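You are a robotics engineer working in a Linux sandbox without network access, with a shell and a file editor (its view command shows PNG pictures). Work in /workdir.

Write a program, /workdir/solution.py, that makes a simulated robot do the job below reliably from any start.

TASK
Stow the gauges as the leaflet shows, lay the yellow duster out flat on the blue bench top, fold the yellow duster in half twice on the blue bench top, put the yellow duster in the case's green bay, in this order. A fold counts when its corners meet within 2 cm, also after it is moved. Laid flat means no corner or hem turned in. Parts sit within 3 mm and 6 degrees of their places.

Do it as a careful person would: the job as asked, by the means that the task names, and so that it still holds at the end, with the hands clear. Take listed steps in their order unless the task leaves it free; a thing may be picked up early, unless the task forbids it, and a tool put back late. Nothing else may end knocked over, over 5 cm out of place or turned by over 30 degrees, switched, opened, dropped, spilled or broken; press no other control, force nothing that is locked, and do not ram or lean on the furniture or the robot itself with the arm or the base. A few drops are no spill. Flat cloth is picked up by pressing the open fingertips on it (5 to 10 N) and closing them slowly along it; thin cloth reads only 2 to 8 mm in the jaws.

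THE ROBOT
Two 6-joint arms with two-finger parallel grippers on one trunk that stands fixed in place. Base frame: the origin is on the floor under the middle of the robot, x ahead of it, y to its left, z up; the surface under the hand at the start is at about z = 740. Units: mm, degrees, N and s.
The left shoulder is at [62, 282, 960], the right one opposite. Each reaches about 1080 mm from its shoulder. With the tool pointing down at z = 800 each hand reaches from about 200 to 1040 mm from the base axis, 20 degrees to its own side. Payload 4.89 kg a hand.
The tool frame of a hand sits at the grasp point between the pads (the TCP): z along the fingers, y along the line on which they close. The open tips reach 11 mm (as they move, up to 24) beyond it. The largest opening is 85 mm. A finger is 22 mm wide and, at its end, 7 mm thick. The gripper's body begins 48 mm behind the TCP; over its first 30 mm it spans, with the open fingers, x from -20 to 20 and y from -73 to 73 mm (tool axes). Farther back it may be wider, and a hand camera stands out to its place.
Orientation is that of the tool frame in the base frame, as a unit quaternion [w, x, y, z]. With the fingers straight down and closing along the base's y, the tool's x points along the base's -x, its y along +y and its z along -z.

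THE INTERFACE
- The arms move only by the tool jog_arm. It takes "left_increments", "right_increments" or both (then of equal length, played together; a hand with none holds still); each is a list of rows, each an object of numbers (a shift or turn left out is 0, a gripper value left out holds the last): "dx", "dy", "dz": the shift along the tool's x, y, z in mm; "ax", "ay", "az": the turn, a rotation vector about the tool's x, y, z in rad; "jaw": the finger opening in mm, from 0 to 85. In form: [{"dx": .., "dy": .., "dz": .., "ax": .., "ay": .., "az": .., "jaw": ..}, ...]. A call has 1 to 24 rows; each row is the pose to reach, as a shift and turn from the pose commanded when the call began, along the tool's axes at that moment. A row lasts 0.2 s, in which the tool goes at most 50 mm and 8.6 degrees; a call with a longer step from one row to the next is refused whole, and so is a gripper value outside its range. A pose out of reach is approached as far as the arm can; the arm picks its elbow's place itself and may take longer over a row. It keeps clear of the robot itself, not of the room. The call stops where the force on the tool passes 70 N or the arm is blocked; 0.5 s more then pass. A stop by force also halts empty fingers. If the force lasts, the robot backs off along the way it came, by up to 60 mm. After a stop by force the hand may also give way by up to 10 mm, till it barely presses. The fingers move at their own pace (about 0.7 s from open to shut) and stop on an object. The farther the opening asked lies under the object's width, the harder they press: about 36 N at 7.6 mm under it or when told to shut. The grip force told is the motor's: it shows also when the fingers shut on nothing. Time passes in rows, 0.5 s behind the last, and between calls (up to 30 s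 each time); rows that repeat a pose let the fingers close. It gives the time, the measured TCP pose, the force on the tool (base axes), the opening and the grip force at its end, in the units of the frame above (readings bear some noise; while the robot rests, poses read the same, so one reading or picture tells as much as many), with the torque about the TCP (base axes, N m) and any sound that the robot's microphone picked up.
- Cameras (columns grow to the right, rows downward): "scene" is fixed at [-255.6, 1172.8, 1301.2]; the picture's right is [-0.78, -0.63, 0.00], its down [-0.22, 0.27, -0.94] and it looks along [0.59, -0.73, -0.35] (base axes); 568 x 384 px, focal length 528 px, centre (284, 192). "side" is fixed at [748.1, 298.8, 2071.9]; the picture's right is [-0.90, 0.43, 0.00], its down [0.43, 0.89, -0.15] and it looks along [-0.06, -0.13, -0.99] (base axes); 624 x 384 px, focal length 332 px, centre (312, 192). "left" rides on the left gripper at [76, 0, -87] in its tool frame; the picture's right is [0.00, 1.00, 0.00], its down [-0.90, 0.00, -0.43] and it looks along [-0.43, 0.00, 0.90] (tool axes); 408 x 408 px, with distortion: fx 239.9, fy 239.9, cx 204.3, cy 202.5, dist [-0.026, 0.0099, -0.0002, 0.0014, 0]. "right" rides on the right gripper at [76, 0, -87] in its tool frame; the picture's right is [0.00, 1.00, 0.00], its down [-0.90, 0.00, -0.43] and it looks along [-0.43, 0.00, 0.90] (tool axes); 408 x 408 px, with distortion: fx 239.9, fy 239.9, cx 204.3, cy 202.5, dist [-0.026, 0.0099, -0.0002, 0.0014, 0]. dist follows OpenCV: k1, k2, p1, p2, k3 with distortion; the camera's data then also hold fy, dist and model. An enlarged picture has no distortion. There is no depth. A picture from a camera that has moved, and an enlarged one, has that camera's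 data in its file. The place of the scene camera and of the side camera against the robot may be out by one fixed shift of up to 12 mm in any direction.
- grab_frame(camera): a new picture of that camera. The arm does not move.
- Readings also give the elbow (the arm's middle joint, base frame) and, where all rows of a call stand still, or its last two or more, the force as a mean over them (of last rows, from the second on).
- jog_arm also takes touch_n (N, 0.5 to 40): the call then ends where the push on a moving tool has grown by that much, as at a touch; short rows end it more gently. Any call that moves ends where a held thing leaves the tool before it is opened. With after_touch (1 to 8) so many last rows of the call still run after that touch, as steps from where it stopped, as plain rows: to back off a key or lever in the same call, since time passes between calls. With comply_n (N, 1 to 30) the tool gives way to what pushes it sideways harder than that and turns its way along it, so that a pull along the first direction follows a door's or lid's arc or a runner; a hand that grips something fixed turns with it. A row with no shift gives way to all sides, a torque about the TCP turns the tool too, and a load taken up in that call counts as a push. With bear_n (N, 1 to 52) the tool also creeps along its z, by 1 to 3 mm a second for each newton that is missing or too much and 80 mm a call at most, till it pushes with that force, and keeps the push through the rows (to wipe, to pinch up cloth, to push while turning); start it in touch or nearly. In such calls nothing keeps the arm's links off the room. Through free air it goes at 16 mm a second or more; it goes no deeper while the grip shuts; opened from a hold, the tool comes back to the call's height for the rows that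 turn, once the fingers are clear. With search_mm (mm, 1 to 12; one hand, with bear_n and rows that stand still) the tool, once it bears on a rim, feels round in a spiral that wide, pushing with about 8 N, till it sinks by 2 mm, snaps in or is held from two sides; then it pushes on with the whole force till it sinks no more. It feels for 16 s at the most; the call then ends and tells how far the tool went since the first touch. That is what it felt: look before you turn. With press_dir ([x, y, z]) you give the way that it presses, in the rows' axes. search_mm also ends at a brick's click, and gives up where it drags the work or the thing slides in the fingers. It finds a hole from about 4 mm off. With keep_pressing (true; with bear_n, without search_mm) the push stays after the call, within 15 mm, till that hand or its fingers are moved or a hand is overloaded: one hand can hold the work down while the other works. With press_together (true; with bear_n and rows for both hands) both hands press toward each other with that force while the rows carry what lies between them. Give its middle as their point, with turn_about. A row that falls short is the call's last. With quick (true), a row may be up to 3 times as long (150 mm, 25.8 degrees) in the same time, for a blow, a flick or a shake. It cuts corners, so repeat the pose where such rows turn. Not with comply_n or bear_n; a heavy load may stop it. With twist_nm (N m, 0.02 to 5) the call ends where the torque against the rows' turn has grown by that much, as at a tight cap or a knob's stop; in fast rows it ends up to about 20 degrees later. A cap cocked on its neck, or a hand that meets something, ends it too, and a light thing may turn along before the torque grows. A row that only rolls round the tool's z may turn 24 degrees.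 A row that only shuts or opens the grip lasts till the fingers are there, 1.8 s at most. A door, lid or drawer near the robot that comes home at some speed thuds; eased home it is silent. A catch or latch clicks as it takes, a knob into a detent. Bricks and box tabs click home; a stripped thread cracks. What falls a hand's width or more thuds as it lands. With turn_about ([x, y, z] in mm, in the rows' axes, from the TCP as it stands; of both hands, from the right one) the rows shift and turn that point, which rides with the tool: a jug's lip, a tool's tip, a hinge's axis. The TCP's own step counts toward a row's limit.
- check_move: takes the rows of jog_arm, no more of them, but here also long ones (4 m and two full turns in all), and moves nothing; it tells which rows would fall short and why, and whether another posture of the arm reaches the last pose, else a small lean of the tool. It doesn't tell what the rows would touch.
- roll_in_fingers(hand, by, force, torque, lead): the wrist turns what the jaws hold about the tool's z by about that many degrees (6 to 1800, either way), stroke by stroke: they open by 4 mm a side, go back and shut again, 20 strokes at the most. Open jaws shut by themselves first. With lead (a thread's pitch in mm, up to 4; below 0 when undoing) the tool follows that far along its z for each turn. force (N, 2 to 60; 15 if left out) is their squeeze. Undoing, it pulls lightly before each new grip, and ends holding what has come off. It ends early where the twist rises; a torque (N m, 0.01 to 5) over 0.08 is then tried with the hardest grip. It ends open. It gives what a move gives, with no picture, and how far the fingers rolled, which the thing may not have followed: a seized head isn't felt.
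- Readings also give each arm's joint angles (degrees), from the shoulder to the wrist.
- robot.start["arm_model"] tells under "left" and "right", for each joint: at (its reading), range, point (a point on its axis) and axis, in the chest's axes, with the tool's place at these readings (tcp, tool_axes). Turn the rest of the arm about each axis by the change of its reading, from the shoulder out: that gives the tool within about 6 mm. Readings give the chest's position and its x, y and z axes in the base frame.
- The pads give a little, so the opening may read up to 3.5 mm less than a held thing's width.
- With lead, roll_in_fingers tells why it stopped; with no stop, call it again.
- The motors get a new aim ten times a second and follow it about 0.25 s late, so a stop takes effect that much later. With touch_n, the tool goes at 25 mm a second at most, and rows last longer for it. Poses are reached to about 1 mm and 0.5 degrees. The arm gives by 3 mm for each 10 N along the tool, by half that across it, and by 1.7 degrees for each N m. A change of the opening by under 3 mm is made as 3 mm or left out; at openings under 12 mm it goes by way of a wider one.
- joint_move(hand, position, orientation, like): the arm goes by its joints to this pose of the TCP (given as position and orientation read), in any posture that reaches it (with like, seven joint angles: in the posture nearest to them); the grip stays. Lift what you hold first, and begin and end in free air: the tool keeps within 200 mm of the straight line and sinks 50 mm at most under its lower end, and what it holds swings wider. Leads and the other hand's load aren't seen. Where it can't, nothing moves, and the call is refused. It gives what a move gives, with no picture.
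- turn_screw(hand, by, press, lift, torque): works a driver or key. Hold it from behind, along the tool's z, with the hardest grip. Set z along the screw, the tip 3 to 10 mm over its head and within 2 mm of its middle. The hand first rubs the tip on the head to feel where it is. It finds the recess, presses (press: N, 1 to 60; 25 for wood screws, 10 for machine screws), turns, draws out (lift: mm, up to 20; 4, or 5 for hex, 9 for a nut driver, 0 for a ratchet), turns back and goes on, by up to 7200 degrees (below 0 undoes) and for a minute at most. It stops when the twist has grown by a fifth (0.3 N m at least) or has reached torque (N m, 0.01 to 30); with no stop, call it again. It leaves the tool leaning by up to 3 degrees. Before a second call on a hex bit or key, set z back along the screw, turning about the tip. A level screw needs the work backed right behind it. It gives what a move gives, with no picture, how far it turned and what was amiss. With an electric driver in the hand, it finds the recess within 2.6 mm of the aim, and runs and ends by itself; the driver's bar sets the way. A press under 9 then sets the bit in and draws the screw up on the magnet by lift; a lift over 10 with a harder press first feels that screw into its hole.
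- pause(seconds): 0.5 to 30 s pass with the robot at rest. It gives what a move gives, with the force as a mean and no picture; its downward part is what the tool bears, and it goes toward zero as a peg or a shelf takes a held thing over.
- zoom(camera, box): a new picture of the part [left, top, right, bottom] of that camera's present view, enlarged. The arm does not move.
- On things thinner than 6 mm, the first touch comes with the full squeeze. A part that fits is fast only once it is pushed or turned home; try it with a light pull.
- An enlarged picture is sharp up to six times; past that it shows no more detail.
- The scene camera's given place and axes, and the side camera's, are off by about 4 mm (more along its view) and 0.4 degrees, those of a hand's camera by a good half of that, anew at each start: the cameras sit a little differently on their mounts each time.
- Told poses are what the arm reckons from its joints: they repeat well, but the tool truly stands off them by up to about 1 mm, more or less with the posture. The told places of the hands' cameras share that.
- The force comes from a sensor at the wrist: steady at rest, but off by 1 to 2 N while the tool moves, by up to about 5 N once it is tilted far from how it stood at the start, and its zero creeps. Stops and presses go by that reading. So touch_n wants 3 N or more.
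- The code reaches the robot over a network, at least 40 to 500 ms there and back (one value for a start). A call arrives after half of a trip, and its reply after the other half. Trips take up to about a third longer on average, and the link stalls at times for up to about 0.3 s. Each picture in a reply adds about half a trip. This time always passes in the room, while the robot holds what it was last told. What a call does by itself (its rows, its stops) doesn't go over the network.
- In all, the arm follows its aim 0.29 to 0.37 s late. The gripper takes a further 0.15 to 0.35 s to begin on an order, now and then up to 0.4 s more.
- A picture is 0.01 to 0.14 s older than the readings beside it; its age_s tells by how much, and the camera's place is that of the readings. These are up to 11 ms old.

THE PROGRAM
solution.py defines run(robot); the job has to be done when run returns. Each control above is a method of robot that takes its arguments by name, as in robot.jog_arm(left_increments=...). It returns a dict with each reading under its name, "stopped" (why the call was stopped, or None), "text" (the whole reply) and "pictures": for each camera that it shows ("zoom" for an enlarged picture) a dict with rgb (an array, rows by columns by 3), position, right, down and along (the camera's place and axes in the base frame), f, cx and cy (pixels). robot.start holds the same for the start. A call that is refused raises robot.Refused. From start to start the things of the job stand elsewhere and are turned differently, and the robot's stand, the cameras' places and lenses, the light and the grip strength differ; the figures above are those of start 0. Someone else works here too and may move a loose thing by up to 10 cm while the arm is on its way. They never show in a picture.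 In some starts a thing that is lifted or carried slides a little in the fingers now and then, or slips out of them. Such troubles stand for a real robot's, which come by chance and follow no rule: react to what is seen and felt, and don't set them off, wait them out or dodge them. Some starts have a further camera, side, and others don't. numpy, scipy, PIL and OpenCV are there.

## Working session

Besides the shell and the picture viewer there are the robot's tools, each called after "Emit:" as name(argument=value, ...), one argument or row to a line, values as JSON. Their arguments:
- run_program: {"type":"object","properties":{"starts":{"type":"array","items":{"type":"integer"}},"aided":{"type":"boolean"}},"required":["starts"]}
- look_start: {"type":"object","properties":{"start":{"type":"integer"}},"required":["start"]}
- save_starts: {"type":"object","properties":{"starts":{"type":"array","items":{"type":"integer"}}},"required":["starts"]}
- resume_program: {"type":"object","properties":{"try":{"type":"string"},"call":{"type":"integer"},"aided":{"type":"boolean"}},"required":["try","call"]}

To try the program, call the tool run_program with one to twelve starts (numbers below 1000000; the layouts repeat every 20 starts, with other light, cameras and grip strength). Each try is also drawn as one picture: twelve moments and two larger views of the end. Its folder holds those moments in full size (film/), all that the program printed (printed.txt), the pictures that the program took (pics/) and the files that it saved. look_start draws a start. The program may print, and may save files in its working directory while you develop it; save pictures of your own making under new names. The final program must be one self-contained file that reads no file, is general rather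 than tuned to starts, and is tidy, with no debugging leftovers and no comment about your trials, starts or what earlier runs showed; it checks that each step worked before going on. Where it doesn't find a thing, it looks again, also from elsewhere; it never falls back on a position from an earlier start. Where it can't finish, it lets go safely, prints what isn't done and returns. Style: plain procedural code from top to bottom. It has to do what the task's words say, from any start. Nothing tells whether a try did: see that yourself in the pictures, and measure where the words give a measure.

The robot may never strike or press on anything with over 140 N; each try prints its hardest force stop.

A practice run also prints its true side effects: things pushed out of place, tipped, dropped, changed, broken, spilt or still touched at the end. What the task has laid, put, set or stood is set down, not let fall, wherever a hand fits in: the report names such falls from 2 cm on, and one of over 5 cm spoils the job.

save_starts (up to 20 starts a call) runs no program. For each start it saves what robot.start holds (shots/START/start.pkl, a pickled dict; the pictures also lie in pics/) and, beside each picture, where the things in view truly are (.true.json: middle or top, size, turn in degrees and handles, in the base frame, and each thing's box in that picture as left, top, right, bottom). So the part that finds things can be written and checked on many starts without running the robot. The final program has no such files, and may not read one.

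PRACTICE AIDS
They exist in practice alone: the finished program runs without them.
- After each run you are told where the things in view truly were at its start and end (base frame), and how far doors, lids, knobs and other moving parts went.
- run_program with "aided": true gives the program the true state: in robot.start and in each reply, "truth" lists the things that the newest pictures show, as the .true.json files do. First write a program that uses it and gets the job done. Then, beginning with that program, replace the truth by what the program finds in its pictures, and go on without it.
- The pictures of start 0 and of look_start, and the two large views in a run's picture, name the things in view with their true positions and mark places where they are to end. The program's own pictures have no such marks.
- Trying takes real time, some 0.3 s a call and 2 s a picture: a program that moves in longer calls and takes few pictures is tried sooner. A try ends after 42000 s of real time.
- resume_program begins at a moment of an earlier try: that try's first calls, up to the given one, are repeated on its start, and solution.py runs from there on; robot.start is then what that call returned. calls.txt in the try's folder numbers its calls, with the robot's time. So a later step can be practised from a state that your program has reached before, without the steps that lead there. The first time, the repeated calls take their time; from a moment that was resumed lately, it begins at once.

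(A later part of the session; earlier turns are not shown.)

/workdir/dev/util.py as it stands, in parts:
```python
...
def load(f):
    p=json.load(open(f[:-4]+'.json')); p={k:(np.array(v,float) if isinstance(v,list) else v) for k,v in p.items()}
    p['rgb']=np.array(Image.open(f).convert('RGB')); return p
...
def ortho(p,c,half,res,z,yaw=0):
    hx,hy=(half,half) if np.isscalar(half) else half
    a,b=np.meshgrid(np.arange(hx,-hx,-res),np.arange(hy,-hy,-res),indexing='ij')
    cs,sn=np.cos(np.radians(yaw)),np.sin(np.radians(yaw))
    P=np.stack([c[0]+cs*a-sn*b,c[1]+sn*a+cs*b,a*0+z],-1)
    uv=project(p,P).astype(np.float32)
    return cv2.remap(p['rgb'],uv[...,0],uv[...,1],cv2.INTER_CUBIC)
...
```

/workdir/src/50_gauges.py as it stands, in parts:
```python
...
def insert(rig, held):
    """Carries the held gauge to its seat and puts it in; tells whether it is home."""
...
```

```bash
cd /workdir && wc -l src/*; cat src/*fold* 2>/dev/null | head -500
```

```text
  228 src/10_base.py
  113 src/20_fit.py
  119 src/30_things.py
  264 src/40_survey.py
   74 src/45_room.py
  297 src/50_gauges.py
  166 src/55_fallen.py
   64 src/58_stow.py
  123 src/60_outline.py
  209 src/70_spread.py
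  195 src/80_fold.py
   41 src/90_main.py
 1893 total
# ---------------------------------------------------------------- folding the duster and putting it away
# A hold gives each hand its place to the left of the hold's middle and its axes; the jaws close along x.
# Positive tilt leans the wrists toward +x; yaw turns the whole hold about the vertical.

OVERHANG = 21.0
GRIP_GAP = 3.0
GRIP_TILT = -34.0
RELEASE_DRIFT = np.array([13.5, -2.5])


def two_hands(half):
    lean = 8.0 if half < 70 else 0.0
    return {"left": (half, downward(-90.0, -lean)), "right": (-half, downward(90.0, -lean))}


def station(hold, xy, z, tilt=0.0, jaw=0.0, yaw=0.0, apart=0.0):
    return {hand: tips_at(xy + np.sign(offset) * max(abs(offset), apart) * heading(yaw + 90.0), z,
                          spin(UP, yaw) @ spin([0, 1, 0], tilt) @ turn, jaw)
            for hand, (offset, turn) in hold.items()}


def by_hand(stations):
    return {hand: [each[hand] for each in stations] for hand in stations[0]}


def holding(rig, hold):
    note("holding", *[opening(rig, hand) for hand in hold])
    return all(opening(rig, hand) > 1.2 for hand in hold)


def put_down(rig, hands):
    """Lowers the hands, with whatever they hold, onto what lies beneath, lets go there and lifts them."""
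    nearest = min(position(rig, hand)[0] for hand in hands)
    shift = np.array([max(rig.front + 150.0 - nearest, 0.0), 0.0, 0.0])
    follow(rig, {hand: [(at_height(position(rig, hand) + shift, max(position(rig, hand)[2], BENCH + 60.0)),
                         axes(rig, hand), None)] for hand in hands}, 20.0)
    follow(rig, {hand: [(at_height(position(rig, hand), BENCH + 30.0), axes(rig, hand), None)] for hand in hands},
           5.0, touch_n=5.0)
    set_jaws(rig, hands, max(opening(rig, hand) for hand in hands) + 30.0)
    lift(rig, hands, 940.0)


def carry(rig, hold, stations, step):
    """Carries the cloth through the stations; puts it down if a hand has lost it, and tells whether it got there."""
    if not follow(rig, by_hand(stations), step) and holding(rig, hold):
        return True
    note("CARRY FAILED", rig.reading["stopped"], *[(position(rig, hand), opening(rig, hand)) for hand in hold])
    snap("carry", position(rig, "right"), 250)
    put_down(rig, list(hold))
    return False


def release(rig, hold, xy, z, tilt, yaw=0.0, sweep=42.0):
    """Opens the jaws and draws them off the way they lean, so that the upper finger strokes the end down."""
    away = np.sign(tilt) * heading(yaw)
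    rise = np.sin(np.radians(abs(tilt))) / 2
    jog(rig, by_hand([station(hold, xy, z + jaw * rise, tilt, jaw, yaw) for jaw in (8, 14, 20, 26, 32, 32, 32, 32)]))
    way = ((sweep, 32.0 * rise + 30.0 - sweep / 2, 1 - sweep / 120), (sweep + 10.0, 80.0, 0.25))
    lead(rig, by_hand([station(hold, xy + off * away, z + up, lean * tilt, 32.0, yaw) for off, up, lean in way]), 10.0)
    lead(rig, by_hand([station(hold, xy, 940.0, 0.0, 32.0, yaw, apart=140.0)]))


def fold_in_half(rig, duster):
    """Pinches up the flat duster's middle line, so that both halves hang, and lays them down together."""
    yaw, centre = wrap(duster.angle, 90.0), duster.centre
    width = np.ptp(duster.outline @ heading(yaw + 90.0))
    hold, span = two_hands(width / 2 - 16.0), 52.0
    lift(rig, HANDS, 960.0)
    lead(rig, by_hand([station(hold, centre, z, 0.0, span, yaw) for z in (920.0, 760.0)]))
    lead(rig, by_hand([station(hold, centre, BENCH + 6.0, 0.0, span, yaw)]), 5.0)
    pinch(rig, HANDS, span)
    crease = np.array([rig.front + 150.0, beside_case(rig, width / 2 + 32.0)])
    while stretch("right", *station(hold, crease + [8.0, 0.0], 790.0, 40.0)["right"][:2]) > 0.975:
        crease[0] -= 3.0
    edge = np.array([rig.front, crease[1]])
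    way = [station(hold, centre, 925.0, yaw=yaw)] + [station(hold, xy + [x, 0.0], z, tilt) for xy, x, z, tilt in (
        (edge, -55, 925, 10), (edge, -55, 845, 20), (edge, 0, 830, 35), (edge, 60, 800, 40),
        (crease, -35, 772, 40), (crease, 0, 756, 40))]
    if carry(rig, hold, [station(hold, centre, BENCH + 22.0, yaw=yaw)] * 3, 10.0) and carry(rig, hold, way, 16.0):
        release(rig, hold, crease, 756.0, 40.0)
        rig.duster_at = crease - [55.0, 0.0]


def measure_front(rig, duster):
    """Finds the bench's front edge to either side of the duster."""
    grid = make_grid((rig.front - 15.0, duster.centre[1] - 160.0), (rig.front + 15.0, duster.centre[1] + 160.0), 0.5)
    image, seen = from_above(duster.picture, grid, BENCH)
    bare = (seen & (read_grid(duster.grid, distance_to(duster.grid, duster.mask), grid.xy) > 10)).all(0)
    if bare.sum() > 40:
        blue = np.median(image[:, bare, 2].astype(float) - image[:, bare, 0], axis=1)
        rig.front = float(grid.xy[ndimage.gaussian_filter1d(blue, 2.0, order=1).argmax(), 0, 0])
    note("front", rig.front, bare.sum())


def clamp_end(rig, hold, y, layers):
    """Scoops up the end that juts over the bench's edge and grips it; tells whether all its layers are held."""
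    edge = np.array([rig.front - GRIP_GAP, y])

    def lower_tip_at(x, z, jaw):
        along, up = jaw / 2 * heading(-GRIP_TILT)
        return station(hold, edge + [x + along, 0.0], z + up, GRIP_TILT, jaw)

    lift(rig, hold, 960.0)
    if "left" not in hold:
        insist(park(rig, "left"))
    lead(rig, by_hand([station(hold, edge + [x, 0.0], z, tilt, 85.0, apart=apart) for x, z, tilt, apart in
                       ((70, 950, 0, 140), (45, 880, -15, 0), (0, 800, GRIP_TILT, 0), (0, 745, GRIP_TILT, 0))]))
    lead(rig, by_hand([lower_tip_at(x, z, 85.0) for x, z in ((-32, 702), (-6, 703), (-5, 728), (0, 746))]), 6.0)
    jog(rig, by_hand([lower_tip_at(0.0, 746.0, jaw) for jaw in np.r_[np.arange(85.0, 0.0, -6.0), np.zeros(6)]]))
    note("clamped", *[rig.reading[hand + "_ft_force"] for hand in hold])
    lead(rig, by_hand([station(hold, edge + [5.0, 0.0], BENCH + 25.0, GRIP_TILT)] * 3), 8.0)
    note("holding", *[opening(rig, hand) for hand in hold])
    if all(0.85 * layers < opening(rig, hand) < 7.0 for hand in hold):
        return True
    release(rig, hold, edge + [5.0, 0.0], BENCH + 20.0, GRIP_TILT, sweep=10.0)
    return False


def take_end(rig, duster, shape, forward, hold, aside):
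    """Turns the folded duster's side at the bearing forward to +x, slides its near end over the bench's edge,
    and takes it there, aside from its middle. Gives the duster as it lay, or None if it is not of that shape."""
    y = max(beside_case(rig, 98.0), -20.0)
    for attempt in range(8):
        if not lies_folded(duster, *shape):
            break
        way = wrap(duster.angle, 90.0) + (0.0 if attempt else forward)
        jut = rig.front - np.percentile(duster.outline[:, 0], 6.0)
        note("jut", jut, way, duster.centre[1] - y)
        if attempt and abs(way) < 2.5 and abs(jut - OVERHANG) < 3.5 and abs(duster.centre[1] - y) < 8:
            if clamp_end(rig, hold, duster.centre[1] + aside, 1 / np.prod(shape)):
                return duster
        else:
            half = -np.percentile((duster.outline - duster.centre) @ heading(way), 6.0)
            rig.duster_at = np.array([rig.front - OVERHANG + half, y])
            clear = np.array([rig.front + 170.0, y + 85.0])
            legs = [(clear, 0.0), (clear, -way)] if abs(way) > 10 else []
            glide(rig, duster.centre, legs + [(rig.duster_at, -way)])
        duster = find_duster(rig, 90.0 + 80.0 * shape[0])
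        measure_front(rig, duster)
    return None


def fold_again(rig):
    """Carries the once folded duster's one end over to the other; tells whether it did."""
    hold = two_hands(48.0)
    strip = take_end(rig, find_duster(rig, 170.0), (1.0, 0.5), 90.0, hold, 0.0)
    if strip is None:
        return False
    y = strip.centre[1]
    near, far = np.percentile(strip.outline[:, 0], [6.0, 94.0])
    start = np.array([rig.front - GRIP_GAP, y])
    end = np.array([far - (start[0] - near), y + (far - near) / 2 * heading(strip.angle)[1]]) - RELEASE_DRIFT
    way = ((0.08, 790, -30), (0.27, 825, -18), (0.5, 840, 0), (0.73, 820, 13), (0.92, 780, 23), (1.0, 756, 25))
    if not carry(rig, hold, [station(hold, start + share * (end - start), z, tilt) for share, z, tilt in way], 12.0):
        return False
    release(rig, hold, end, 756.0, 25.0)
    rig.duster_at = np.array([far - 72.0, y])
    return True


def lay_in_bay(rig):
    """Takes the twice folded duster beside its four corners, and draws it over the case's wall into the bay.

    Tells whether it then lies there, still folded."""
    hold, aside = {"right": (0.0, downward(-90.0))}, 24.0
    packet = find_duster(rig, 130.0)
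    relocate_case(rig)
    packet = take_end(rig, packet, (0.5, 0.5), 180.0, hold, -aside)
    if packet is None:
        return False
    yaw = rig.case[2] + 90.0
    edge = np.array([rig.front, packet.centre[1] - aside])
    end = on_case(rig, BAY_MIDDLE + [aside - 5.0, -42.0])
    rise = [station(hold, edge + [x, 0.0], z, tilt) for x, z, tilt in ((10, 800, -34), (60, 895, -30))]
    way = [station(hold, end + offset * heading(yaw), z, tilt, yaw=yaw) for offset, z, tilt in
           ((205, 895, -30), (190, 870, -32), (135, 848, -38), (75, 824, -42), (26, 796, -42), (0, 768, -40))]
    if not (carry(rig, hold, rise + way[:1], 16.0) and carry(rig, hold, way[1:], 11.0)):
        return False
    release(rig, hold, end, 768.0, -40.0, yaw, sweep=16.0)
    rig.duster_at = on_case(rig, BAY_MIDDLE)
    packet = find_duster(rig, 130.0, BENCH + BAY_FLOOR + 7.0)
    off_middle = np.abs((packet.outline - on_case(rig, BAY_MIDDLE)) @ spin(UP, rig.case[2])[:2, :2]).max()
    note("in bay", off_middle)
    return lies_folded(packet, 0.5, 0.5) and off_middle < BAY_HALF + 6.0


def put_duster_away(rig):
    """Lays the duster flat, folds it twice and puts it in the bay; each stage first looks at the last one's work."""
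    fold_in_half(rig, spread(rig))
    if not fold_again(rig):
        raise Stuck("the duster's corners do not meet")
    if not lay_in_bay(rig):
        raise Stuck("the duster does not lie neatly folded in the bay")
```

```bash
cd /workdir && python3 - <<'E'
import sys; sys.path.insert(0,'dev')
from util import *
ims=[]
for n in (351,361,371,384,399,410,423,425,438,450):
    p=load(f'runs/066_start321/pics/{n}_zoom.png'); h=p['position'][2]-743
    c=(p['position']+p['along']*h/-p['along'][2])[:2]
    im=ortho(p,c,190 if n<411 else 128,(190 if n<411 else 128)/128,743.)[:256,:256].copy()
    cv2.putText(im,f'{n} {c.round()}',(2,12),0,.45,(255,255,255),1); ims.append(im)
Image.fromarray(np.vstack([np.hstack(ims[:5]),np.hstack(ims[5:])])).save('v/a.png')
E
cat src/60_outline.py src/90_main.py
```

```text
# ---------------------------------------------------------------- the duster's outline

SIDE = 285.0


def left_of(direction):
    return np.array([-direction[1], direction[0]])


def trace(grid, mask):
    """The mask's outline, anticlockwise, with a point every millimetre."""
    contours, _ = cv2.findContours(mask.astype(np.uint8), cv2.RETR_EXTERNAL, cv2.CHAIN_APPROX_NONE)
    columns, rows = max(contours, key=len)[:, 0].T
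    points = ndimage.gaussian_filter1d(grid.xy[rows, columns], 1.2, axis=0, mode="wrap")
    if cv2.contourArea(points.astype(np.float32), True) < 0:
        points = points[::-1]
    points = np.vstack([points, points[:1]])
    way = np.r_[0.0, np.cumsum(np.linalg.norm(np.diff(points, axis=0), axis=1))]
    return np.stack([np.interp(np.arange(0.0, way[-1] - 0.5), way, points[:, k]) for k in (0, 1)], -1)


def stretch_of(outline, first, last):
    return outline[np.arange(first, last + 1) % len(outline)]


def bends(outline, reach):
    """By how many degrees the outline turns left at each of its points."""
    ahead, behind = np.roll(outline, -reach, 0) - outline, outline - np.roll(outline, reach, 0)
    return wrap(np.degrees(np.arctan2(ahead[:, 1], ahead[:, 0]) - np.arctan2(behind[:, 1], behind[:, 0])))


def straight_line(points):
    """A point on the line through the points, its direction, and how far the points stray from it."""
    middle = points.mean(0)
    direction = np.linalg.svd(points - middle, full_matrices=False)[2][0]
    direction = direction * np.sign(direction @ (points[-1] - points[0]))
    return middle, direction, float(np.abs((points - middle) @ left_of(direction)).max())


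def free_corners(outline):
    """The sharp right angles between straight hems, in their order along the outline."""
    bend = bends(outline, 10)
    corners = []
    for index in np.flatnonzero((bend > 55) & (bend == ndimage.maximum_filter1d(bend, 31, mode="wrap"))):
        before, incoming, stray_in = straight_line(stretch_of(outline, index - 45, index - 5))
        after, outgoing, stray_out = straight_line(stretch_of(outline, index + 5, index + 45))
        if abs(wrap(bearing(outgoing) - bearing(incoming)) - 90) < 20 and max(stray_in, stray_out) < 3.0:
            xy = before + incoming * ((after - before) @ left_of(outgoing)) / (incoming @ left_of(outgoing))
            if length(xy - outline[index]) < 5.0:
                corners.append(SimpleNamespace(xy=xy, incoming=incoming, outgoing=outgoing))
    return corners


def read_duster(rig, picture, near, z):
    """The duster as the picture shows it from above, if it lies at the height z, or None."""
    grid = make_grid(np.asarray(near) - 330.0, np.asarray(near) + 330.0, 1.0)
    image, seen = from_above(picture, grid, z)
    blueness, greenness = tints(image)
    core = largest(ndimage.binary_opening(is_yellow(image) & seen & (grid.xy[..., 0] > rig.front - 15), iterations=2))
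    if core.sum() < 3000:
        return None
    outside, in_bay, _ = case_gaps(rig, grid.xy)
    pale = seen & (blueness < -0.2) & (greenness - blueness > 0.2) & (greenness > -0.3) & (distance_to(grid, core) < 25)
    off_wood = (outside > 15) | (in_bay > 3)
    mask = ndimage.binary_fill_holes(largest(ndimage.binary_opening(core | pale & off_wood)))
    outline = trace(grid, mask)
    centre, sides, angle = fit_rectangle(outline)
    if sides[0] < sides[1]:
        sides, angle = sides[::-1], angle + 90.0
    cut_off = ndimage.binary_dilation(mask, iterations=4) & ~ndimage.binary_erosion(seen)
    return SimpleNamespace(picture=picture, grid=grid, mask=mask, outline=outline, corners=free_corners(outline),
                           share=mask.sum() / SIDE ** 2, middle=grid.xy[mask].mean(0), whole=not cut_off.any(),
                           centre=centre, sides=sides, angle=wrap(angle, 180.0))


def lies_flat(duster):
    """Whether all four corners show, with straight hems of their full length between them."""
    if len(duster.corners) != 4 or duster.share < 0.95:
        return False
    corners = np.array([corner.xy for corner in duster.corners])
    hems = np.roll(corners, -1, 0) - corners
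    dents = np.min([(duster.outline - corner) @ left_of(unit(hem)) for corner, hem in zip(corners, hems)], axis=0)
    return min(map(length, hems)) > SIDE - 12.0 and dents.max() < 7.0


def lies_folded(duster, long, short):
    """Whether the outline is a full rectangle of these shares of the duster's side, as when the corners meet."""
    excess = duster.sides - SIDE * np.array([long, short])
    return bool(np.all((excess > -14.0) & (excess < 17.0))) and duster.share > 0.93 * long * short \
        and duster.share * SIDE ** 2 > 0.87 * duster.sides.prod()


def slack_hems(duster):
    """The pairs of neighbouring free corners that lie too near together, the nearest first."""
    pairs = [(first, second) for first, second in zip(duster.corners, duster.corners[1:] + duster.corners[:1])
             if 150.0 < length(second.xy - first.xy) < SIDE - 10.0
             and min(first.outgoing @ unit(second.xy - first.xy), second.incoming @ unit(second.xy - first.xy)) > 0.75]
    return sorted(pairs, key=lambda pair: length(pair[1].xy - pair[0].xy))


def creases(duster):
    """The points at which the duster shows the sharp shade of a crease."""
    image, _ = from_above(duster.picture, duster.grid, BENCH + 3.0)
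    tone = np.log(image[..., :2].astype(np.float32).mean(2) + 25.0)
    shade = cv2.GaussianBlur(tone, (0, 0), 5.0) - cv2.GaussianBlur(tone, (0, 0), 1.5)
    return duster.grid.xy[(shade > 0.025) & (distance_to(duster.grid, ~duster.mask) > 9.0)]


def ragged_side(duster, combed):
    """The bearing of the side with the most cloth turned in; combed tells that the near side was just done."""
    ways = duster.angle + 90.0 * np.arange(4)
    outward = heading(ways)
    clean = sum((unit(corner.xy - duster.middle) for corner in duster.corners), np.zeros(2))
    reach = duster.outline @ outward
    depths = reach.max(0) - reach
    dents = np.array([depths[depths.argmin(1) == side, side].mean() for side in range(4)])
    points = creases(duster)
    creased = ((points - duster.centre) @ outward).sum(0) / (len(points) + 100.0)
    missing = np.maximum(SIDE - 8.0 - np.ptp(reach, axis=0), 0.0)
    needs = (missing + dents + creased / 2) / 25.0 - 3.0 * (len(duster.corners) < 4) * clean @ outward
    return ways[np.argmax(needs - 100.0 * combed * (np.abs(wrap(ways - 180.0)) < 45.0))]


# ---------------------------------------------------------------- the job

def stand_clear(rig):
    """Sets down what the hands still hold, and takes them out of the way."""
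    rig.reading = rig.robot.pause(seconds=0.5)
    busy = [hand for hand in HANDS if gripping(rig, hand)]
    if busy:
        put_down(rig, busy)
    for hand in HANDS:
        park(rig, hand)


def persist(rig, step):
    """Does the step, and begins it anew after a setback; gives the last setback if it never got through."""
    for _ in range(4):
        try:
            step(rig)
            return None
        except Exception as setback:
            note("STUCK", repr(setback), __import__("traceback").format_exc() if not isinstance(setback, Stuck) else "")
            trouble = str(setback) or repr(setback)
            stand_clear(rig)
    return trouble


def run(robot):
    """The rig carries the robot, its latest reading and all that has been seen; till seen, the leaflet is far off."""
    rig = SimpleNamespace(robot=robot, reading=robot.start, camera_fix={hand: np.zeros(6) for hand in HANDS},
                          grid=make_grid((200.0, -800.0), (1300.0, 800.0), 2.5), surveys=0, filled=[], loose=[],
                          front=0.0, leaflet=np.array([2000.0, 0.0, 0.0]))
    rig.lenses = {hand: robot.grab_frame(camera=hand)["pictures"][hand] for hand in HANDS}
    debug_start(rig)
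    steps = ((find_everything, "find the case"), (stow_gauges, "stow the gauges"),
             (put_duster_away, "spread the duster, fold it twice and put it in the bay"))
    for number, (step, _) in enumerate(steps):
        trouble = persist(rig, step)
        if trouble:
            print(f"Not done: {'; '.join(what for _, what in steps[number:])} ({trouble}).")
            return
    stand_clear(rig)
    print("Done: the gauges are stowed, and the duster lies folded in the bay.")
```

View /workdir/v/a.png

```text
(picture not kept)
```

```bash
cd /workdir && cat src/70_spread.py
```

```text
# ---------------------------------------------------------------- spreading the duster

GLIDE_PUSH = 5.0


def tips_at(xy, z, turn, jaw):
    """The waypoint that has the middle between the fingertips at this place."""
    return at_height(xy, z) - turn[:, 2] * tip_reach(jaw), turn, jaw


def lead(rig, routes, step=35.0):
    """Like follow, for a way that has to be free."""
    if max(stretch(hand, place, turn) for hand, route in routes.items() for place, turn, _ in route) > 0.985:
        raise Stuck("a place is out of reach")
    insist(follow(rig, routes, step))


def beside_case(rig, gap):
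    """The y that lies this far to the left of the case."""
    return case_corners(rig)[:, 1].max() + gap


def hand_for(places, z):
    """The right hand if it reaches all these places with ease, else the one that reaches them better."""
    needs = {hand: max(stretch(hand, at_height(xy, z), downward()) for xy in places) for hand in HANDS}
    return "right" if needs["right"] < 0.92 else min(needs, key=needs.get)


def watch(rig, xy, radius):
    """A picture from above of what lies within radius of the point; the right hand takes it where it reaches."""
    height, turn = 2.3 * radius, downward()
    for hand, aside in (("right", 0.0), ("right", -0.25), ("left", 0.0)):
        place = at_height(xy + height * np.array([-0.177, aside]), BENCH + height) - turn @ CAMERA_AT
        if stretch(hand, place, turn) < 0.95 and (hand == "left" or place[1] < 230):
            break
    while stretch(hand, place, turn) > 0.95:
        place[:2] -= 10.0 * unit(place[:2] - ARM_BASE[hand])
    go_to(rig, hand, place, turn, 85.0)
    return take_closeup(rig, hand, at_height(xy, BENCH), 1.25 * radius)


def find_duster(rig, radius=215.0, z=BENCH + 3.0):
    """Looks for the duster where it was last, then all along the bench."""
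    for xy in [rig.duster_at] + [np.array([rig.front + 200.0, y]) for y in (300.0, 0.0, 550.0, -300.0)]:
        for attempt in range(3):
            picture = watch(rig, xy, radius)
            duster = read_duster(rig, picture, xy, z)
            if duster is None:
                break
            show_duster(picture, duster)
            if duster.whole or attempt == 2:
                rig.duster_at = duster.middle
                return duster
            xy, radius = duster.centre, min(radius + 40.0, 235.0)
        radius = 215.0
    raise Stuck("the duster was not found")


def touch_down(rig, hand, xy, turn, jaw):
    """Sets the open fingertips on whatever lies at this place; gives the wrist's torque from before that."""
    go_to(rig, hand, *tips_at(xy, BENCH + 85.0, turn, jaw))
    stopped = follow(rig, {hand: [tips_at(xy, BENCH + 38.0, turn, jaw)]}, 20.0)
    unloaded = np.array(rig.reading[hand + "_wrist_torque"])
    if not stopped:
        follow(rig, {hand: [tips_at(xy, BENCH - 5.0, turn, jaw)]}, 5.0, touch_n=4.0)
    return unloaded


def level_fingers(rig, hand, yaw, unloaded):
    """Rolls the hand till both fingertips bear on the cloth, also where it is unevenly thick; gives the roll."""
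    roll, change = 0.0, 0.0
    for _ in range(6):
        jog(rig, {hand: [(position(rig, hand), downward(yaw, 0.0, roll), None)] * 4}, bear_n=GLIDE_PUSH)
        lever = 1000.0 * (rig.reading[hand + "_wrist_torque"] - unloaded)[:2] @ heading(yaw) / GLIDE_PUSH
        note("  level", roll, lever, rig.reading[hand + "_ft_force"], position(rig, hand)[2])
        if abs(lever) < 24.0:
            break
        change = -change / 2 if change * lever < 0 else change or np.copysign(1.4, lever)
        roll += change
    return roll


def glide(rig, xy, legs, jaw=85.0):
    """Slides the duster under two fingertips pressed on it at xy; each leg is (place, turn since the start).

    The fingertips end side by side along the bench's edge, as nearly as the wrist allows."""
    hand = hand_for([xy] + [place for place, _ in legs], BENCH + 110.0)
    low, high = WRIST_RANGE[hand]
    total = legs[-1][1]
    yaw = min(np.arange(max(low, low - total), min(high, high - total), 1.0),
              key=lambda yaw: abs(wrap(yaw + total, 180.0)) + abs(yaw + total) / 20)
    roll = level_fingers(rig, hand, yaw, touch_down(rig, hand, xy, downward(yaw), jaw))
    turned = 0.0
    for place, angle in legs:
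        turn, here = downward(yaw + angle, 0.0, roll), position(rig, hand)
        target = np.array([max(place[0], rig.front + 22.0 + abs(turn[0, 1]) * jaw / 2), place[1], here[2]])
        halfway = ((here + target) / 2, downward(yaw + (turned + angle) / 2, 0.0, roll), None)
        follow(rig, {hand: [halfway] + [(target, turn, None)] * 2}, 18.0, bear_n=GLIDE_PUSH)
        if rig.reading["stopped"] or length(position(rig, hand) - target) > 14: note("GLIDE", hand, position(rig, hand) - target, rig.reading[hand + "_ft_force"], rig.reading["stopped"])  # DEBUG
        turned = angle
    lift(rig, [hand], BENCH + 110.0)


def press_point(duster, wanted, margin):
    """The place nearest to the wanted one that lies margin inside the duster's outline, or as far as any does."""
    depth = distance_to(duster.grid, ~duster.mask)
    inner = duster.grid.xy[depth >= min(margin, depth.max() - 2.0)]
    return inner[np.linalg.norm(inner - wanted, axis=1).argmin()]


def comb(rig, duster, way):
    """Turns that side of the duster to the bench's front edge, lets it hang over, and draws it back."""
    note("comb", way)
    xy = press_point(duster, duster.centre - 40.0 * heading(way), 60.0)
    angle = wrap(180.0 - way)
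    y = beside_case(rig, 225.0)
    glide(rig, xy, [(np.array([rig.front + x, y]), angle) for x in (190.0, 0.0, 238.0)])
    rig.duster_at = np.array([rig.front + 190.0, y])


def pull_taut(rig, first, second):
    """Presses on two neighbouring corners, one with each hand, and draws them apart till their hem is straight."""
    along = unit(second.xy - first.xy)
    middle = (first.xy + second.xy) / 2
    middle[1] = max(middle[1], beside_case(rig, SIDE / 2 + 15.0))
    jaw, starts, ends = 30.0, {}, {}
    for corner, hem, sign in ((first, first.outgoing, 1.0), (second, second.incoming, -1.0)):
        hand = "right" if sign * along[1] > 0 else "left"
        taut = middle - sign * (SIDE / 2 + 3.0) * along
        for poses, xy, way in ((starts, corner.xy, hem), (ends, taut, along)):
            poses[hand] = (xy + 19.0 * sign * way + 32.0 * left_of(way), downward(bearing(sign * way), -12.0))
    note("pull", first.xy, second.xy)
    lift(rig, HANDS, 940.0)
    for heights, step in (((900.0, BENCH + 25.0), 35.0), ((BENCH + 5.0,), 5.0)):
        lead(rig, {hand: [tips_at(xy, z, turn, jaw) for z in heights] for hand, (xy, turn) in starts.items()}, step)
    jog(rig, {hand: [(position(rig, hand), axes(rig, hand), None)] * 4 for hand in HANDS}, bear_n=GLIDE_PUSH)
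    follow(rig, {hand: [(at_height(tips_at(xy, 0.0, turn, jaw)[0], position(rig, hand)[2]), turn, None)] * 2
                 for hand, (xy, turn) in ends.items()}, 7.0, bear_n=GLIDE_PUSH)
    note("pulled", *[rig.reading[hand + "_ft_force"] for hand in HANDS], rig.reading["stopped"])
    lift(rig, HANDS, BENCH + 110.0)


def pinch(rig, hands, span):
    """Presses the open fingertips on the cloth and closes them slowly along it."""
    turns = {hand: axes(rig, hand) for hand in hands}
    for jaws in ([span] * 6, np.r_[np.arange(span, 0.0, -4.0), 0.0, 0.0, 0.0]):
        jog(rig, {hand: [(position(rig, hand), turns[hand], jaw) for jaw in jaws] for hand in hands}, bear_n=8.0)


def shake_out(rig, duster, home):
    """Pinches the duster's upper layer near its rim, lifts it till it hangs open, and lets it down at home."""
    rim = duster.outline[np.linalg.norm(duster.outline - duster.middle, axis=1).argmax()]
    xy = press_point(duster, rim, 32.0)
    hand = hand_for([xy, home + [90.0, 0.0]], BENCH + 330.0)
    turn = downward(wrap(bearing(rim - duster.middle), 180.0))
    touch_down(rig, hand, xy, turn, 44.0)
    pinch(rig, [hand], 44.0)
    note("shake out", opening(rig, hand))
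    if opening(rig, hand) > 1.7:
        top = in_reach(hand, at_height(xy, BENCH + 400.0), turn)
        lead(rig, {hand: [(top, turn, None)] + [tips_at(home + [x, 0.0], BENCH + z, downward(), 0.0)
                                                for x, z in ((-90, 370), (-40, 200), (90, 30))]}, 22.0)
        rig.duster_at = home
    set_jaws(rig, [hand], 50.0)
    lift(rig, [hand], BENCH + 140.0)


def askew(pair):
    """By how many degrees the line through two corners runs askew to the bench's front edge."""
    return wrap(bearing(pair[1].xy - pair[0].xy) - 90.0, 180.0)


def square_up(rig, duster, pair, home):
    """Slides the duster to home, with the hem between these corners along the bench's front edge."""
    note("square up", askew(pair))
    xy = press_point(duster, duster.centre, 60.0)
    glide(rig, xy, [(home + spin(UP, -askew(pair))[:2, :2] @ (xy - duster.centre), -askew(pair))])
    rig.duster_at = home


def spread(rig):
    """Combs and pulls the duster out till it lies flat on the bench; gives it as it then lies."""
    home = np.array([rig.front + 185.0, beside_case(rig, 205.0)])
    last, combed, best, idle = None, False, 0.0, 0
    for _ in range(50):
        duster = find_duster(rig)
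        on_bench = duster.outline[:, 0].min() > rig.front + 3.0
        if on_bench and lies_flat(duster):
            return duster
        best, idle = (duster.share, 0) if duster.share > best + 0.015 else (best, idle + 1)
        pairs = slack_hems(duster) if last is square_up or last and idle % 3 < 2 else []
        ready = [pair for pair in pairs if on_bench and abs(askew(pair)) < 35.0 and length(duster.centre - home) < 75.0]
        turned = [pair for pair in pairs if all(pair is not each for each in ready)]
        bunched = last is None and duster.sides[0] < 175.0 or case_gaps(rig, duster.middle)[0] < 50.0
        if bunched or idle > (15 if best > 0.75 else 7):
            shake_out(rig, duster, home)
            last, combed, best = shake_out, False, 0.0
        elif ready and not (idle and last is pull_taut):
            pull_taut(rig, *ready[0])
            last = pull_taut
        elif turned and last is not square_up:
            square_up(rig, duster, turned[0], home)
            last, combed = square_up, False
        else:
            comb(rig, duster, ragged_side(duster, combed))
            last, combed = comb, True
    raise Stuck("the duster would not lie flat")
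```

```bash
cd /workdir && cat dev/mkres.py dev/res.py dev/build.sh dev/final.py; cat dev/dbg.py; ls runs/066_start321 runs/066_start321/film; ls runs/066_start321/pics | head -30
```

```text
import sys,re
L=open(f'runs/{sys.argv[1]}/log.txt').read().split('\n')
def nums(l): return [float(x) for x in re.findall(r'-?\d+\.?\d*',l.split(']',1)[1])]
cal=nums([l for l in L if 'calibration' in l][-1]); sv=nums([l for l in L if ' survey' in l][0])
cs=nums([l for l in L if '] case' in l][-1])
open('dev/res.py','w').write(f'''def resumed(robot,at=(0,0),filled=None):
    rig=make_rig(robot); rig.front={sv[0]}; rig.case=np.array({cs[:3]}); rig.leaflet=np.array({sv[4:7]}); rig.camera_fix['right']=np.array({cal[3:9]}); rig.duster_at=np.array(at,float)
    rig.filled=[s for k in GAUGES.values() for s in k.seats] if filled is None else filled
    return rig
''')
print(open('dev/res.py').read())
def resumed(robot,at=(0,0),filled=None):
    rig=make_rig(robot); rig.front=352.5; rig.case=np.array([564.91, -220.82, 0.22]); rig.leaflet=np.array([828.1, -116.42, 1.43]); rig.camera_fix['right']=np.array([-0.33, -2.64, -5.55, -0.14, -0.0, -0.1]); rig.duster_at=np.array(at,float)
    rig.filled=[s for k in GAUGES.values() for s in k.seats] if filled is None else filled
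    return rig
#!/bin/bash
cd /workdir; cat src/*.py "$@" > solution.py; python3 -c "import ast;ast.parse(open('solution.py').read())" && wc -l solution.py
import ast,glob,re
src=''.join(open(f).read() for f in sorted(glob.glob('/workdir/src/*.py')))
out=[l for l in src.split('\n') if not l.rstrip().endswith('# DEBUG') and not re.match(r'\s*(note|show|snap|show_duster|debug_start)\(',l)]
text='\n'.join(out).rstrip()+'\n'
tree=ast.parse(text)
defined={n.name for n in tree.body if isinstance(n,(ast.FunctionDef,ast.ClassDef))}|{t.id for n in tree.body if isinstance(n,ast.Assign) for t in n.targets if isinstance(t,ast.Name)}
used={n.id for n in ast.walk(tree) if isinstance(n,ast.Name) and isinstance(n.ctx,ast.Load)}
print('unused:',defined-used-{'run'})
import builtins
imported={a.asname or a.name for n in tree.body if isinstance(n,(ast.Import,ast.ImportFrom)) for a in n.names}
for f in [n for n in tree.body if isinstance(n,ast.FunctionDef)]:
    stored={n.id for n in ast.walk(f) if isinstance(n,ast.Name) and isinstance(n.ctx,ast.Store)}|{a.arg for n in ast.walk(f) if isinstance(n,ast.arguments) for a in n.args+([n.kwarg] if n.kwarg else [])}|{n.name for n in ast.walk(f) if isinstance(n,(ast.FunctionDef,ast.ExceptHandler)) and n is not f}
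    loaded={n.id for n in ast.walk(f) if isinstance(n,ast.Name) and isinstance(n.ctx,ast.Load)}
    bad=loaded-stored-defined-imported-set(dir(builtins))
    if bad: print('UNDEFINED',f.name,bad)
    if stored-loaded-{'_'}: print('unused local',f.name,stored-loaded-{'_'})
    if stored&defined: print('shadows',f.name,stored&defined)
print('long lines',sum(len(l)>125 for l in out),'max',max(map(len,out)),'lines',len(out))
open('/workdir/solution.py','w').write(text)
np.set_printoptions(precision=2,suppress=True,linewidth=200)
_rig=[None]
def _f(a):
    if isinstance(a,(float,np.floating)): return round(float(a),2)
    if isinstance(a,tuple): return ' '.join(str(_f(b)) for b in a)
    if isinstance(a,str) and a.startswith('stopped in'): return a[:75]
    return a
_n=[0]; _truth=[None]
class _Count:
    def __init__(s,r): s.r=r
    def __getattr__(s,k):
        v=getattr(s.r,k)
        if k in('start','Refused'): return v
        def f(**kw):
            _n[0]+=1
            r=v(**kw)
            _truth[0]=duster_truth(r) or _truth[0]
            return r
        return f
_log=open("log.txt","w",buffering=1)
def note(*a):
    print('[%d %.0fs]'%(_n[0],_rig[0].reading['time_s']),*[_f(x) for x in a],file=_log)
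def make_rig(robot):
    rig=SimpleNamespace(robot=_Count(robot),reading=robot.start,camera_fix={h:np.zeros(6) for h in HANDS},filled=[],loose=[],surveys=0,grid=make_grid((200.,-800.),(1300.,800.),2.5))
    _rig[0]=rig
    P=robot.start.get("pictures") or {}
    rig.lenses={h:(P[h] if h in P else rig.robot.grab_frame(camera=h)["pictures"][h]) for h in HANDS}
    rig.scene=P["scene"] if "scene" in P else rig.robot.grab_frame(camera="scene")["pictures"]["scene"]
    if "left_position" not in rig.reading: rig.reading=rig.robot.pause(seconds=0.5)
    return rig
def show(tag,p,*outs):
    im=cv2.resize(p['rgb'],None,fx=1.5,fy=1.5,interpolation=cv2.INTER_CUBIC)
    for o,c in zip(outs,((0,255,0),(255,255,0),(255,0,255))):
        for u,v in project(p,np.asarray(o)[:,:3]): cv2.circle(im,(int((u+.5)*1.5),int((v+.5)*1.5)),1,c,-1)
    cv2.imwrite('d%03d_%s.jpg'%(_n[0],tag),im[...,::-1])

def duster_truth(reply):
    for t in reply.get('truth') or []:
        if 'duster' in t['name']: return t
def snap(tag,centre,radius=300):
    rig=_rig[0]; p=rig.scene; c=np.asarray(centre,float)
    u,v=project(p,c); h=p['f']*radius/((c-p['position'])@p['along'])
    H,W=p['rgb'].shape[:2]; hw=int(min(h*1.3,W/2)); hh=int(min(h*.88,H/2))
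    u=int(np.clip(u,hw,W-hw)); v=int(np.clip(v,hh,H-hh))
    r=rig.robot.zoom(camera='scene',box=[u-hw,v-hh,u+hw,v+hh])
    cv2.imwrite('d%03d_%s.jpg'%(_n[0],tag),r['pictures']['zoom']['rgb'][...,::-1])
    t=duster_truth(r)
    if t: note('TRUTH',tag,{k:v for k,v in t.items() if k not in('name','box','corners')})
    return t
def handsnap(tag,hand,radius=45):
    rig=_rig[0]
    p=take_closeup(rig,hand,position(rig,hand)+axes(rig,hand)[:,2]*20,radius)
    cv2.imwrite('d%03d_%s.jpg'%(_n[0],tag),p['rgb'][...,::-1])
def show_duster(p,d):
    half=max(d.sides[0]*0.72,110); res=half/200
    g=make_grid(d.centre-half,d.centre+half,res); im=from_above(p,g,BENCH+3)[0].copy()
    def px(q): return tuple(int(round(v)) for v in cell_of(g,q[:2])[::-1])
    for q in d.outline[::5]: cv2.circle(im,px(q),0,(255,0,255),-1)
    for c in d.corners: cv2.circle(im,px(c.xy),6,(255,0,0),2)
    cv2.imwrite('d%03d_top.jpg'%_n[0],im[::-1,::-1,::-1])
    note('duster',d.centre.round(1),d.sides.round(),d.angle,'share',d.share,'whole' if d.whole else 'CUT',len(d.corners),'FLAT' if lies_flat(d) else '',_truth[0] and (_truth[0]['lies_open'],str(np.array(_truth[0]['own_corners']).astype(int).tolist()).replace(' ','')))
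def resume_rig(robot,front,case,fix,at):
    rig=make_rig(robot); rig.front=front; rig.case=np.array(case,float); rig.camera_fix['right']=np.array(fix,float); rig.duster_at=np.array(at,float)
    return rig
def debug_start(rig):
    _rig[0]=rig; rig.scene=rig.robot.start["pictures"]["scene"]; rig.robot=_Count(rig.robot); _n[0]=2
def corners_now(tag,centre=None,radius=70):
    rig=_rig[0]; p=rig.scene
    c=np.asarray(position(rig,'right') if centre is None else centre,float)
    u,v=project(p,c); h=p['f']*radius/((c-p['position'])@p['along'])
    H,W=p['rgb'].shape[:2]; hw=int(max(min(h*1.3,W/2),W/12)); hh=int(hw*H/W)
    u=int(np.clip(u,hw,W-hw)); v=int(np.clip(v,hh,H-hh))
    r=rig.robot.zoom(camera='scene',box=[u-hw,v-hh,u+hw,v+hh])
    cv2.imwrite('d%03d_%s.jpg'%(_n[0],tag),r['pictures']['zoom']['rgb'][...,::-1])
    t=duster_truth(r)
    note(tag,t and str(np.array(t['own_corners']).astype(int).tolist()).replace(' ',''),'jaws',opening(rig,'left'),opening(rig,'right'))
def sidesnap(tag,hand,point,radius=45):
    rig=_rig[0]
    p=take_closeup(rig,hand,np.asarray(point,float),radius)
    cv2.imwrite('d%03d_%s.jpg'%(_n[0],tag),p['rgb'][...,::-1])
    t=_truth[0]
    note(tag,t and str(np.array(t['own_corners']).astype(int).tolist()).replace(' ',''),'jaws',opening(rig,'left'),opening(rig,'right'))
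runs/066_start321:
calls.txt
film
film.png
pics
printed.txt
solution.py

runs/066_start321/film:
00_0s.png
01_41s.png
02_66s.png
03_103s.png
04_149s.png
05_210s.png
06_263s.png
07_367s.png
08_514s.png
09_679s.png
10_755s.png
11_838s.png
000_left.json
000_left.png
000_right.json
000_right.png
000_scene.json
000_scene.png
000_side.json
000_side.png
001_left.json
001_left.png
002_right.json
002_right.png
005_left.json
005_left.png
007_right.json
007_right.png
009_left.json
009_left.png
010_right.json
010_right.png
012_left.json
012_left.png
014_right.json
014_right.png
016_left.json
016_left.png
017_right.json
017_right.png
020_left.json
020_left.png
```

```bash
cd /workdir && cat src/10_base.py
```

```text
"""Stows the gauges in their case, spreads and folds the duster, and lays it in the case's bay.

Everything is found in the pictures of the hands' cameras. Lengths are in mm and angles in degrees."""
from itertools import product
from types import SimpleNamespace

import cv2
import numpy as np
from scipy import ndimage
from scipy.optimize import least_squares
from scipy.spatial.transform import Rotation

BENCH = 740.0
HANDS = ("left", "right")
ARM_BASE = {"left": np.array([60.0, 420.0]), "right": np.array([60.0, -420.0])}
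CAMERA_AT = np.array([76.0, 0.0, -87.0])
CAMERA_AXES = np.array([[0.0, 1.0, 0.0], [-0.9035, 0.0, -0.4286], [-0.4286, 0.0, 0.9035]])
WRIST_RANGE = {"left": (-160.0, 130.0), "right": (-105.0, 168.0)}
UP = np.array([0.0, 0.0, 1.0])


class Stuck(Exception):
    """A step of the job cannot be finished."""


# ---------------------------------------------------------------- geometry

def spin(axis, degrees):
    return Rotation.from_rotvec(np.radians(degrees) * np.asarray(axis, float)).as_matrix()


def downward(yaw=0.0, pitch=0.0, roll=0.0):
    """Tool axes with the fingers down; positive pitch swings the tips toward the camera's side."""
    return spin(UP, yaw) @ spin([0, 1, 0], pitch) @ spin([1, 0, 0], roll) @ np.diag([-1.0, 1.0, -1.0])


def heading(degrees):
    return np.array([np.cos(np.radians(degrees)), np.sin(np.radians(degrees))])


def bearing(vector):
    return float(np.degrees(np.arctan2(vector[1], vector[0])))


def wrap(degrees, period=360.0):
    return (degrees + period / 2) % period - period / 2


def at_height(xy, z):
    return np.array([xy[0], xy[1], z], float)


def length(vector):
    return float(np.linalg.norm(vector))


def unit(vector):
    return np.asarray(vector, float) / max(length(vector), 1e-9)


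def angle_between(turn, other_turn):
    return float(np.degrees(Rotation.from_matrix(turn.T @ other_turn).magnitude()))


def tip_reach(jaw):
    """How far the fingertips stand beyond the TCP at this opening."""
    return np.sqrt(57.0 ** 2 - (jaw / 2 - 6.0) ** 2) - 32.8


# ---------------------------------------------------------------- moving

def position(rig, hand):
    return np.array(rig.reading[hand + "_position"], float)


def axes(rig, hand):
    w, x, y, z = rig.reading[hand + "_orientation"]
    return Rotation.from_quat([x, y, z, w]).as_matrix()


def opening(rig, hand):
    return rig.reading[hand + "_grip_width"]


def gripping(rig, hand):
    return rig.reading[hand + "_grasp_force"] > 5.0


def rows_for(rig, hand, poses):
    """The poses (place, axes, jaw or None) as rows for the arm."""
    origin, frame = position(rig, hand), axes(rig, hand)
    rows = []
    for place, turn, jaw in poses:
        values = np.r_[frame.T @ (place - origin), Rotation.from_matrix(frame.T @ turn).as_rotvec()]
        rows.append(dict(zip(("dx", "dy", "dz", "ax", "ay", "az"), map(float, values))))
        if jaw is not None:
            rows[-1]["jaw"] = float(np.clip(jaw, 0, 85))
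    return rows


def jog(rig, poses, **options):
    """Plays up to 24 poses a hand; tells why the call stopped, if it did."""
    rows = {hand + "_increments": rows_for(rig, hand, series) for hand, series in poses.items()}
    rig.reading = rig.robot.jog_arm(**rows, **options)
    return rig.reading["stopped"]


def can_reach(rig, hand, place, turn):
    reply = rig.robot.check_move(**{hand + "_increments": rows_for(rig, hand, [(place, turn, None)])})
    note("check", reply["text"][:90])
    return "would fall short" not in reply["text"]


def follow(rig, routes, step=42.0, **options):
    """Leads the hands together through equally many waypoints (place, axes, jaw or None)."""
    poses = {hand: [] for hand in routes}
    last = {hand: (position(rig, hand), axes(rig, hand)) for hand in routes}
    for waypoints in zip(*routes.values()):
        legs = {hand: (place - last[hand][0], Rotation.from_matrix(last[hand][1].T @ turn).as_rotvec())
                for hand, (place, turn, _) in zip(routes, waypoints)}
        count = max(int(np.ceil(max(length(shift) / step, np.degrees(length(twist)) / 7.5, 1)))
                    for shift, twist in legs.values())
        for hand, (place, turn, jaw) in zip(routes, waypoints):
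            shift, twist = legs[hand]
            for share in np.arange(1, count + 1) / count:
                poses[hand].append((last[hand][0] + share * shift,
                                    last[hand][1] @ Rotation.from_rotvec(share * twist).as_matrix(), jaw))
            last[hand] = (place, turn)
    for first in range(0, len(next(iter(poses.values()))), 24):
        part = {hand: series[first:first + 24] for hand, series in poses.items()}
        if jog(rig, part, **options):
            return rig.reading["stopped"]
        if any(length(position(rig, hand) - series[-1][0]) > 14 or angle_between(axes(rig, hand), series[-1][1]) > 6
               for hand, series in part.items()):
            return "fell short"
    return None


def move(rig, hand, place, turn=None, jaw=None, step=42.0, **options):
    turn = axes(rig, hand) if turn is None else turn
    return follow(rig, {hand: [(np.asarray(place, float), turn, jaw)]}, step, **options)


def set_jaws(rig, hands, jaw):
    return jog(rig, {hand: [(position(rig, hand), axes(rig, hand), jaw)] for hand in hands})


def settle(rig, hand, place, turn):
    """Brings the hand to the pose as closely as it will go."""
    for _ in range(3):
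        if length(position(rig, hand) - place) < 0.6 and angle_between(axes(rig, hand), turn) < 0.5:
            break
        jog(rig, {hand: [(place, turn, None)] * 2})


def other(hand):
    return HANDS[hand == "left"]


def stretch(hand, place, turn):
    """How far the arm has to reach for the pose, as a share of its length."""
    wrist = place - 242.0 * turn[:, 2]
    outward = wrist[:2] - ARM_BASE[hand]
    radial = np.sqrt(max(length(outward) ** 2 - 133.0 ** 2, 0.0))
    lean = np.arctan2(-turn[:2, 2] @ unit(outward), -turn[2, 2])
    return float(np.hypot(radial - 100.0 * np.cos(lean), wrist[2] + 100.0 * np.sin(lean) - 960.0) / 817.0)


def in_reach(hand, place, turn):
    """The place, drawn back toward the robot as far as the arm needs."""
    place = np.array(place, float)
    while stretch(hand, place, turn) > 0.97 and place[0] > 300.0:
        place[0] -= 8.0
    return place


def lift(rig, hands, z):
    """Takes those of the hands that are lower up to z."""
    routes = {}
    for hand in hands:
        here, turn = position(rig, hand), axes(rig, hand)
        if here[2] < z - 8:
            routes[hand] = [(in_reach(hand, at_height(here, top), turn), turn, None)
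                            for top in (min(here[2] + 45.0, z), z)]
    if routes:
        follow(rig, routes)


# ---------------------------------------------------------------- pictures

def corrected(picture, fix):
    """The picture with its camera shifted and turned by fix, given in the camera's own axes."""
    frame = np.array([picture["right"], picture["down"], picture["along"]], float).T
    right, down, along = (frame @ Rotation.from_rotvec(np.radians(fix[3:])).as_matrix()).T
    return dict(picture, position=np.asarray(picture["position"]) + frame @ fix[:3],
                right=right, down=down, along=along)


def project(picture, points):
    rays = np.asarray(points, float) - picture["position"]
    depth = np.maximum(rays @ picture["along"], 1.0)
    x, y = rays @ picture["right"] / depth, rays @ picture["down"] / depth
    if picture.get("dist") is not None:
        k1, k2, p1, p2, k3 = picture["dist"]
        r2 = np.minimum(x * x + y * y, 3.0)
        scale = 1 + k1 * r2 + k2 * r2 ** 2 + k3 * r2 ** 3
        x, y = (x * scale + 2 * p1 * x * y + p2 * (r2 + 2 * x * x),
                y * scale + p1 * (r2 + 2 * y * y) + 2 * p2 * x * y)
    return np.stack([picture["cx"] + picture["f"] * x, picture["cy"] + picture.get("fy", picture["f"]) * y], -1) - 0.5


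def take_frame(rig, hand):
    picture = corrected(rig.robot.grab_frame(camera=hand)["pictures"][hand], rig.camera_fix[hand])
    return dict(picture, shut=opening(rig, hand) < 70)


def take_closeup(rig, hand, point, radius):
    """An enlarged picture of what lies within radius of the point."""
    lens = rig.lenses[hand]
    size = lens["rgb"].shape[0]
    x, y, depth = CAMERA_AXES @ (axes(rig, hand).T @ (point - position(rig, hand)) - CAMERA_AT)
    half = int(np.clip(lens["f"] * radius / depth, size / 12, size / 2))
    u = int(np.clip(lens["cx"] + lens["f"] * x / depth, half, size - half))
    v = int(np.clip(lens["cy"] + lens["f"] * y / depth, half, size - half))
    reply = rig.robot.zoom(camera=hand, box=[u - half, v - half, u + half, v + half])
    return corrected(reply["pictures"]["zoom"], rig.camera_fix[hand])
```

```bash
cd /workdir && cp solution.py dev/final_065.py && python3 - <<'E'
import sys; sys.path.insert(0,'dev')
from util import *
a=[cv2.resize(load(f'runs/066_start321/pics/{n}_zoom.png')['rgb'],(420,420),interpolation=cv2.INTER_CUBIC) for n in (399,410,423)]
Image.fromarray(np.hstack(a)).save('v/a.png')
import json
for n in range(400,426):
    for c in ('left','right','zoom'):
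        try:
            j=json.load(open(f'runs/066_start321/pics/{n}_{c}.json')); print(n,c,j['position'],j['along'])
        except Exception: pass
E
```

```text
410 zoom [453.1, -20.7, 1131.8] [0.4264, 0.0069, -0.9046]
423 zoom [540.3, -17.3, 1039.4] [0.4338, -0.0, -0.901]
425 zoom [650.0, -219.5, 1016.2] [0.4273, 0.0029, -0.9041]
```

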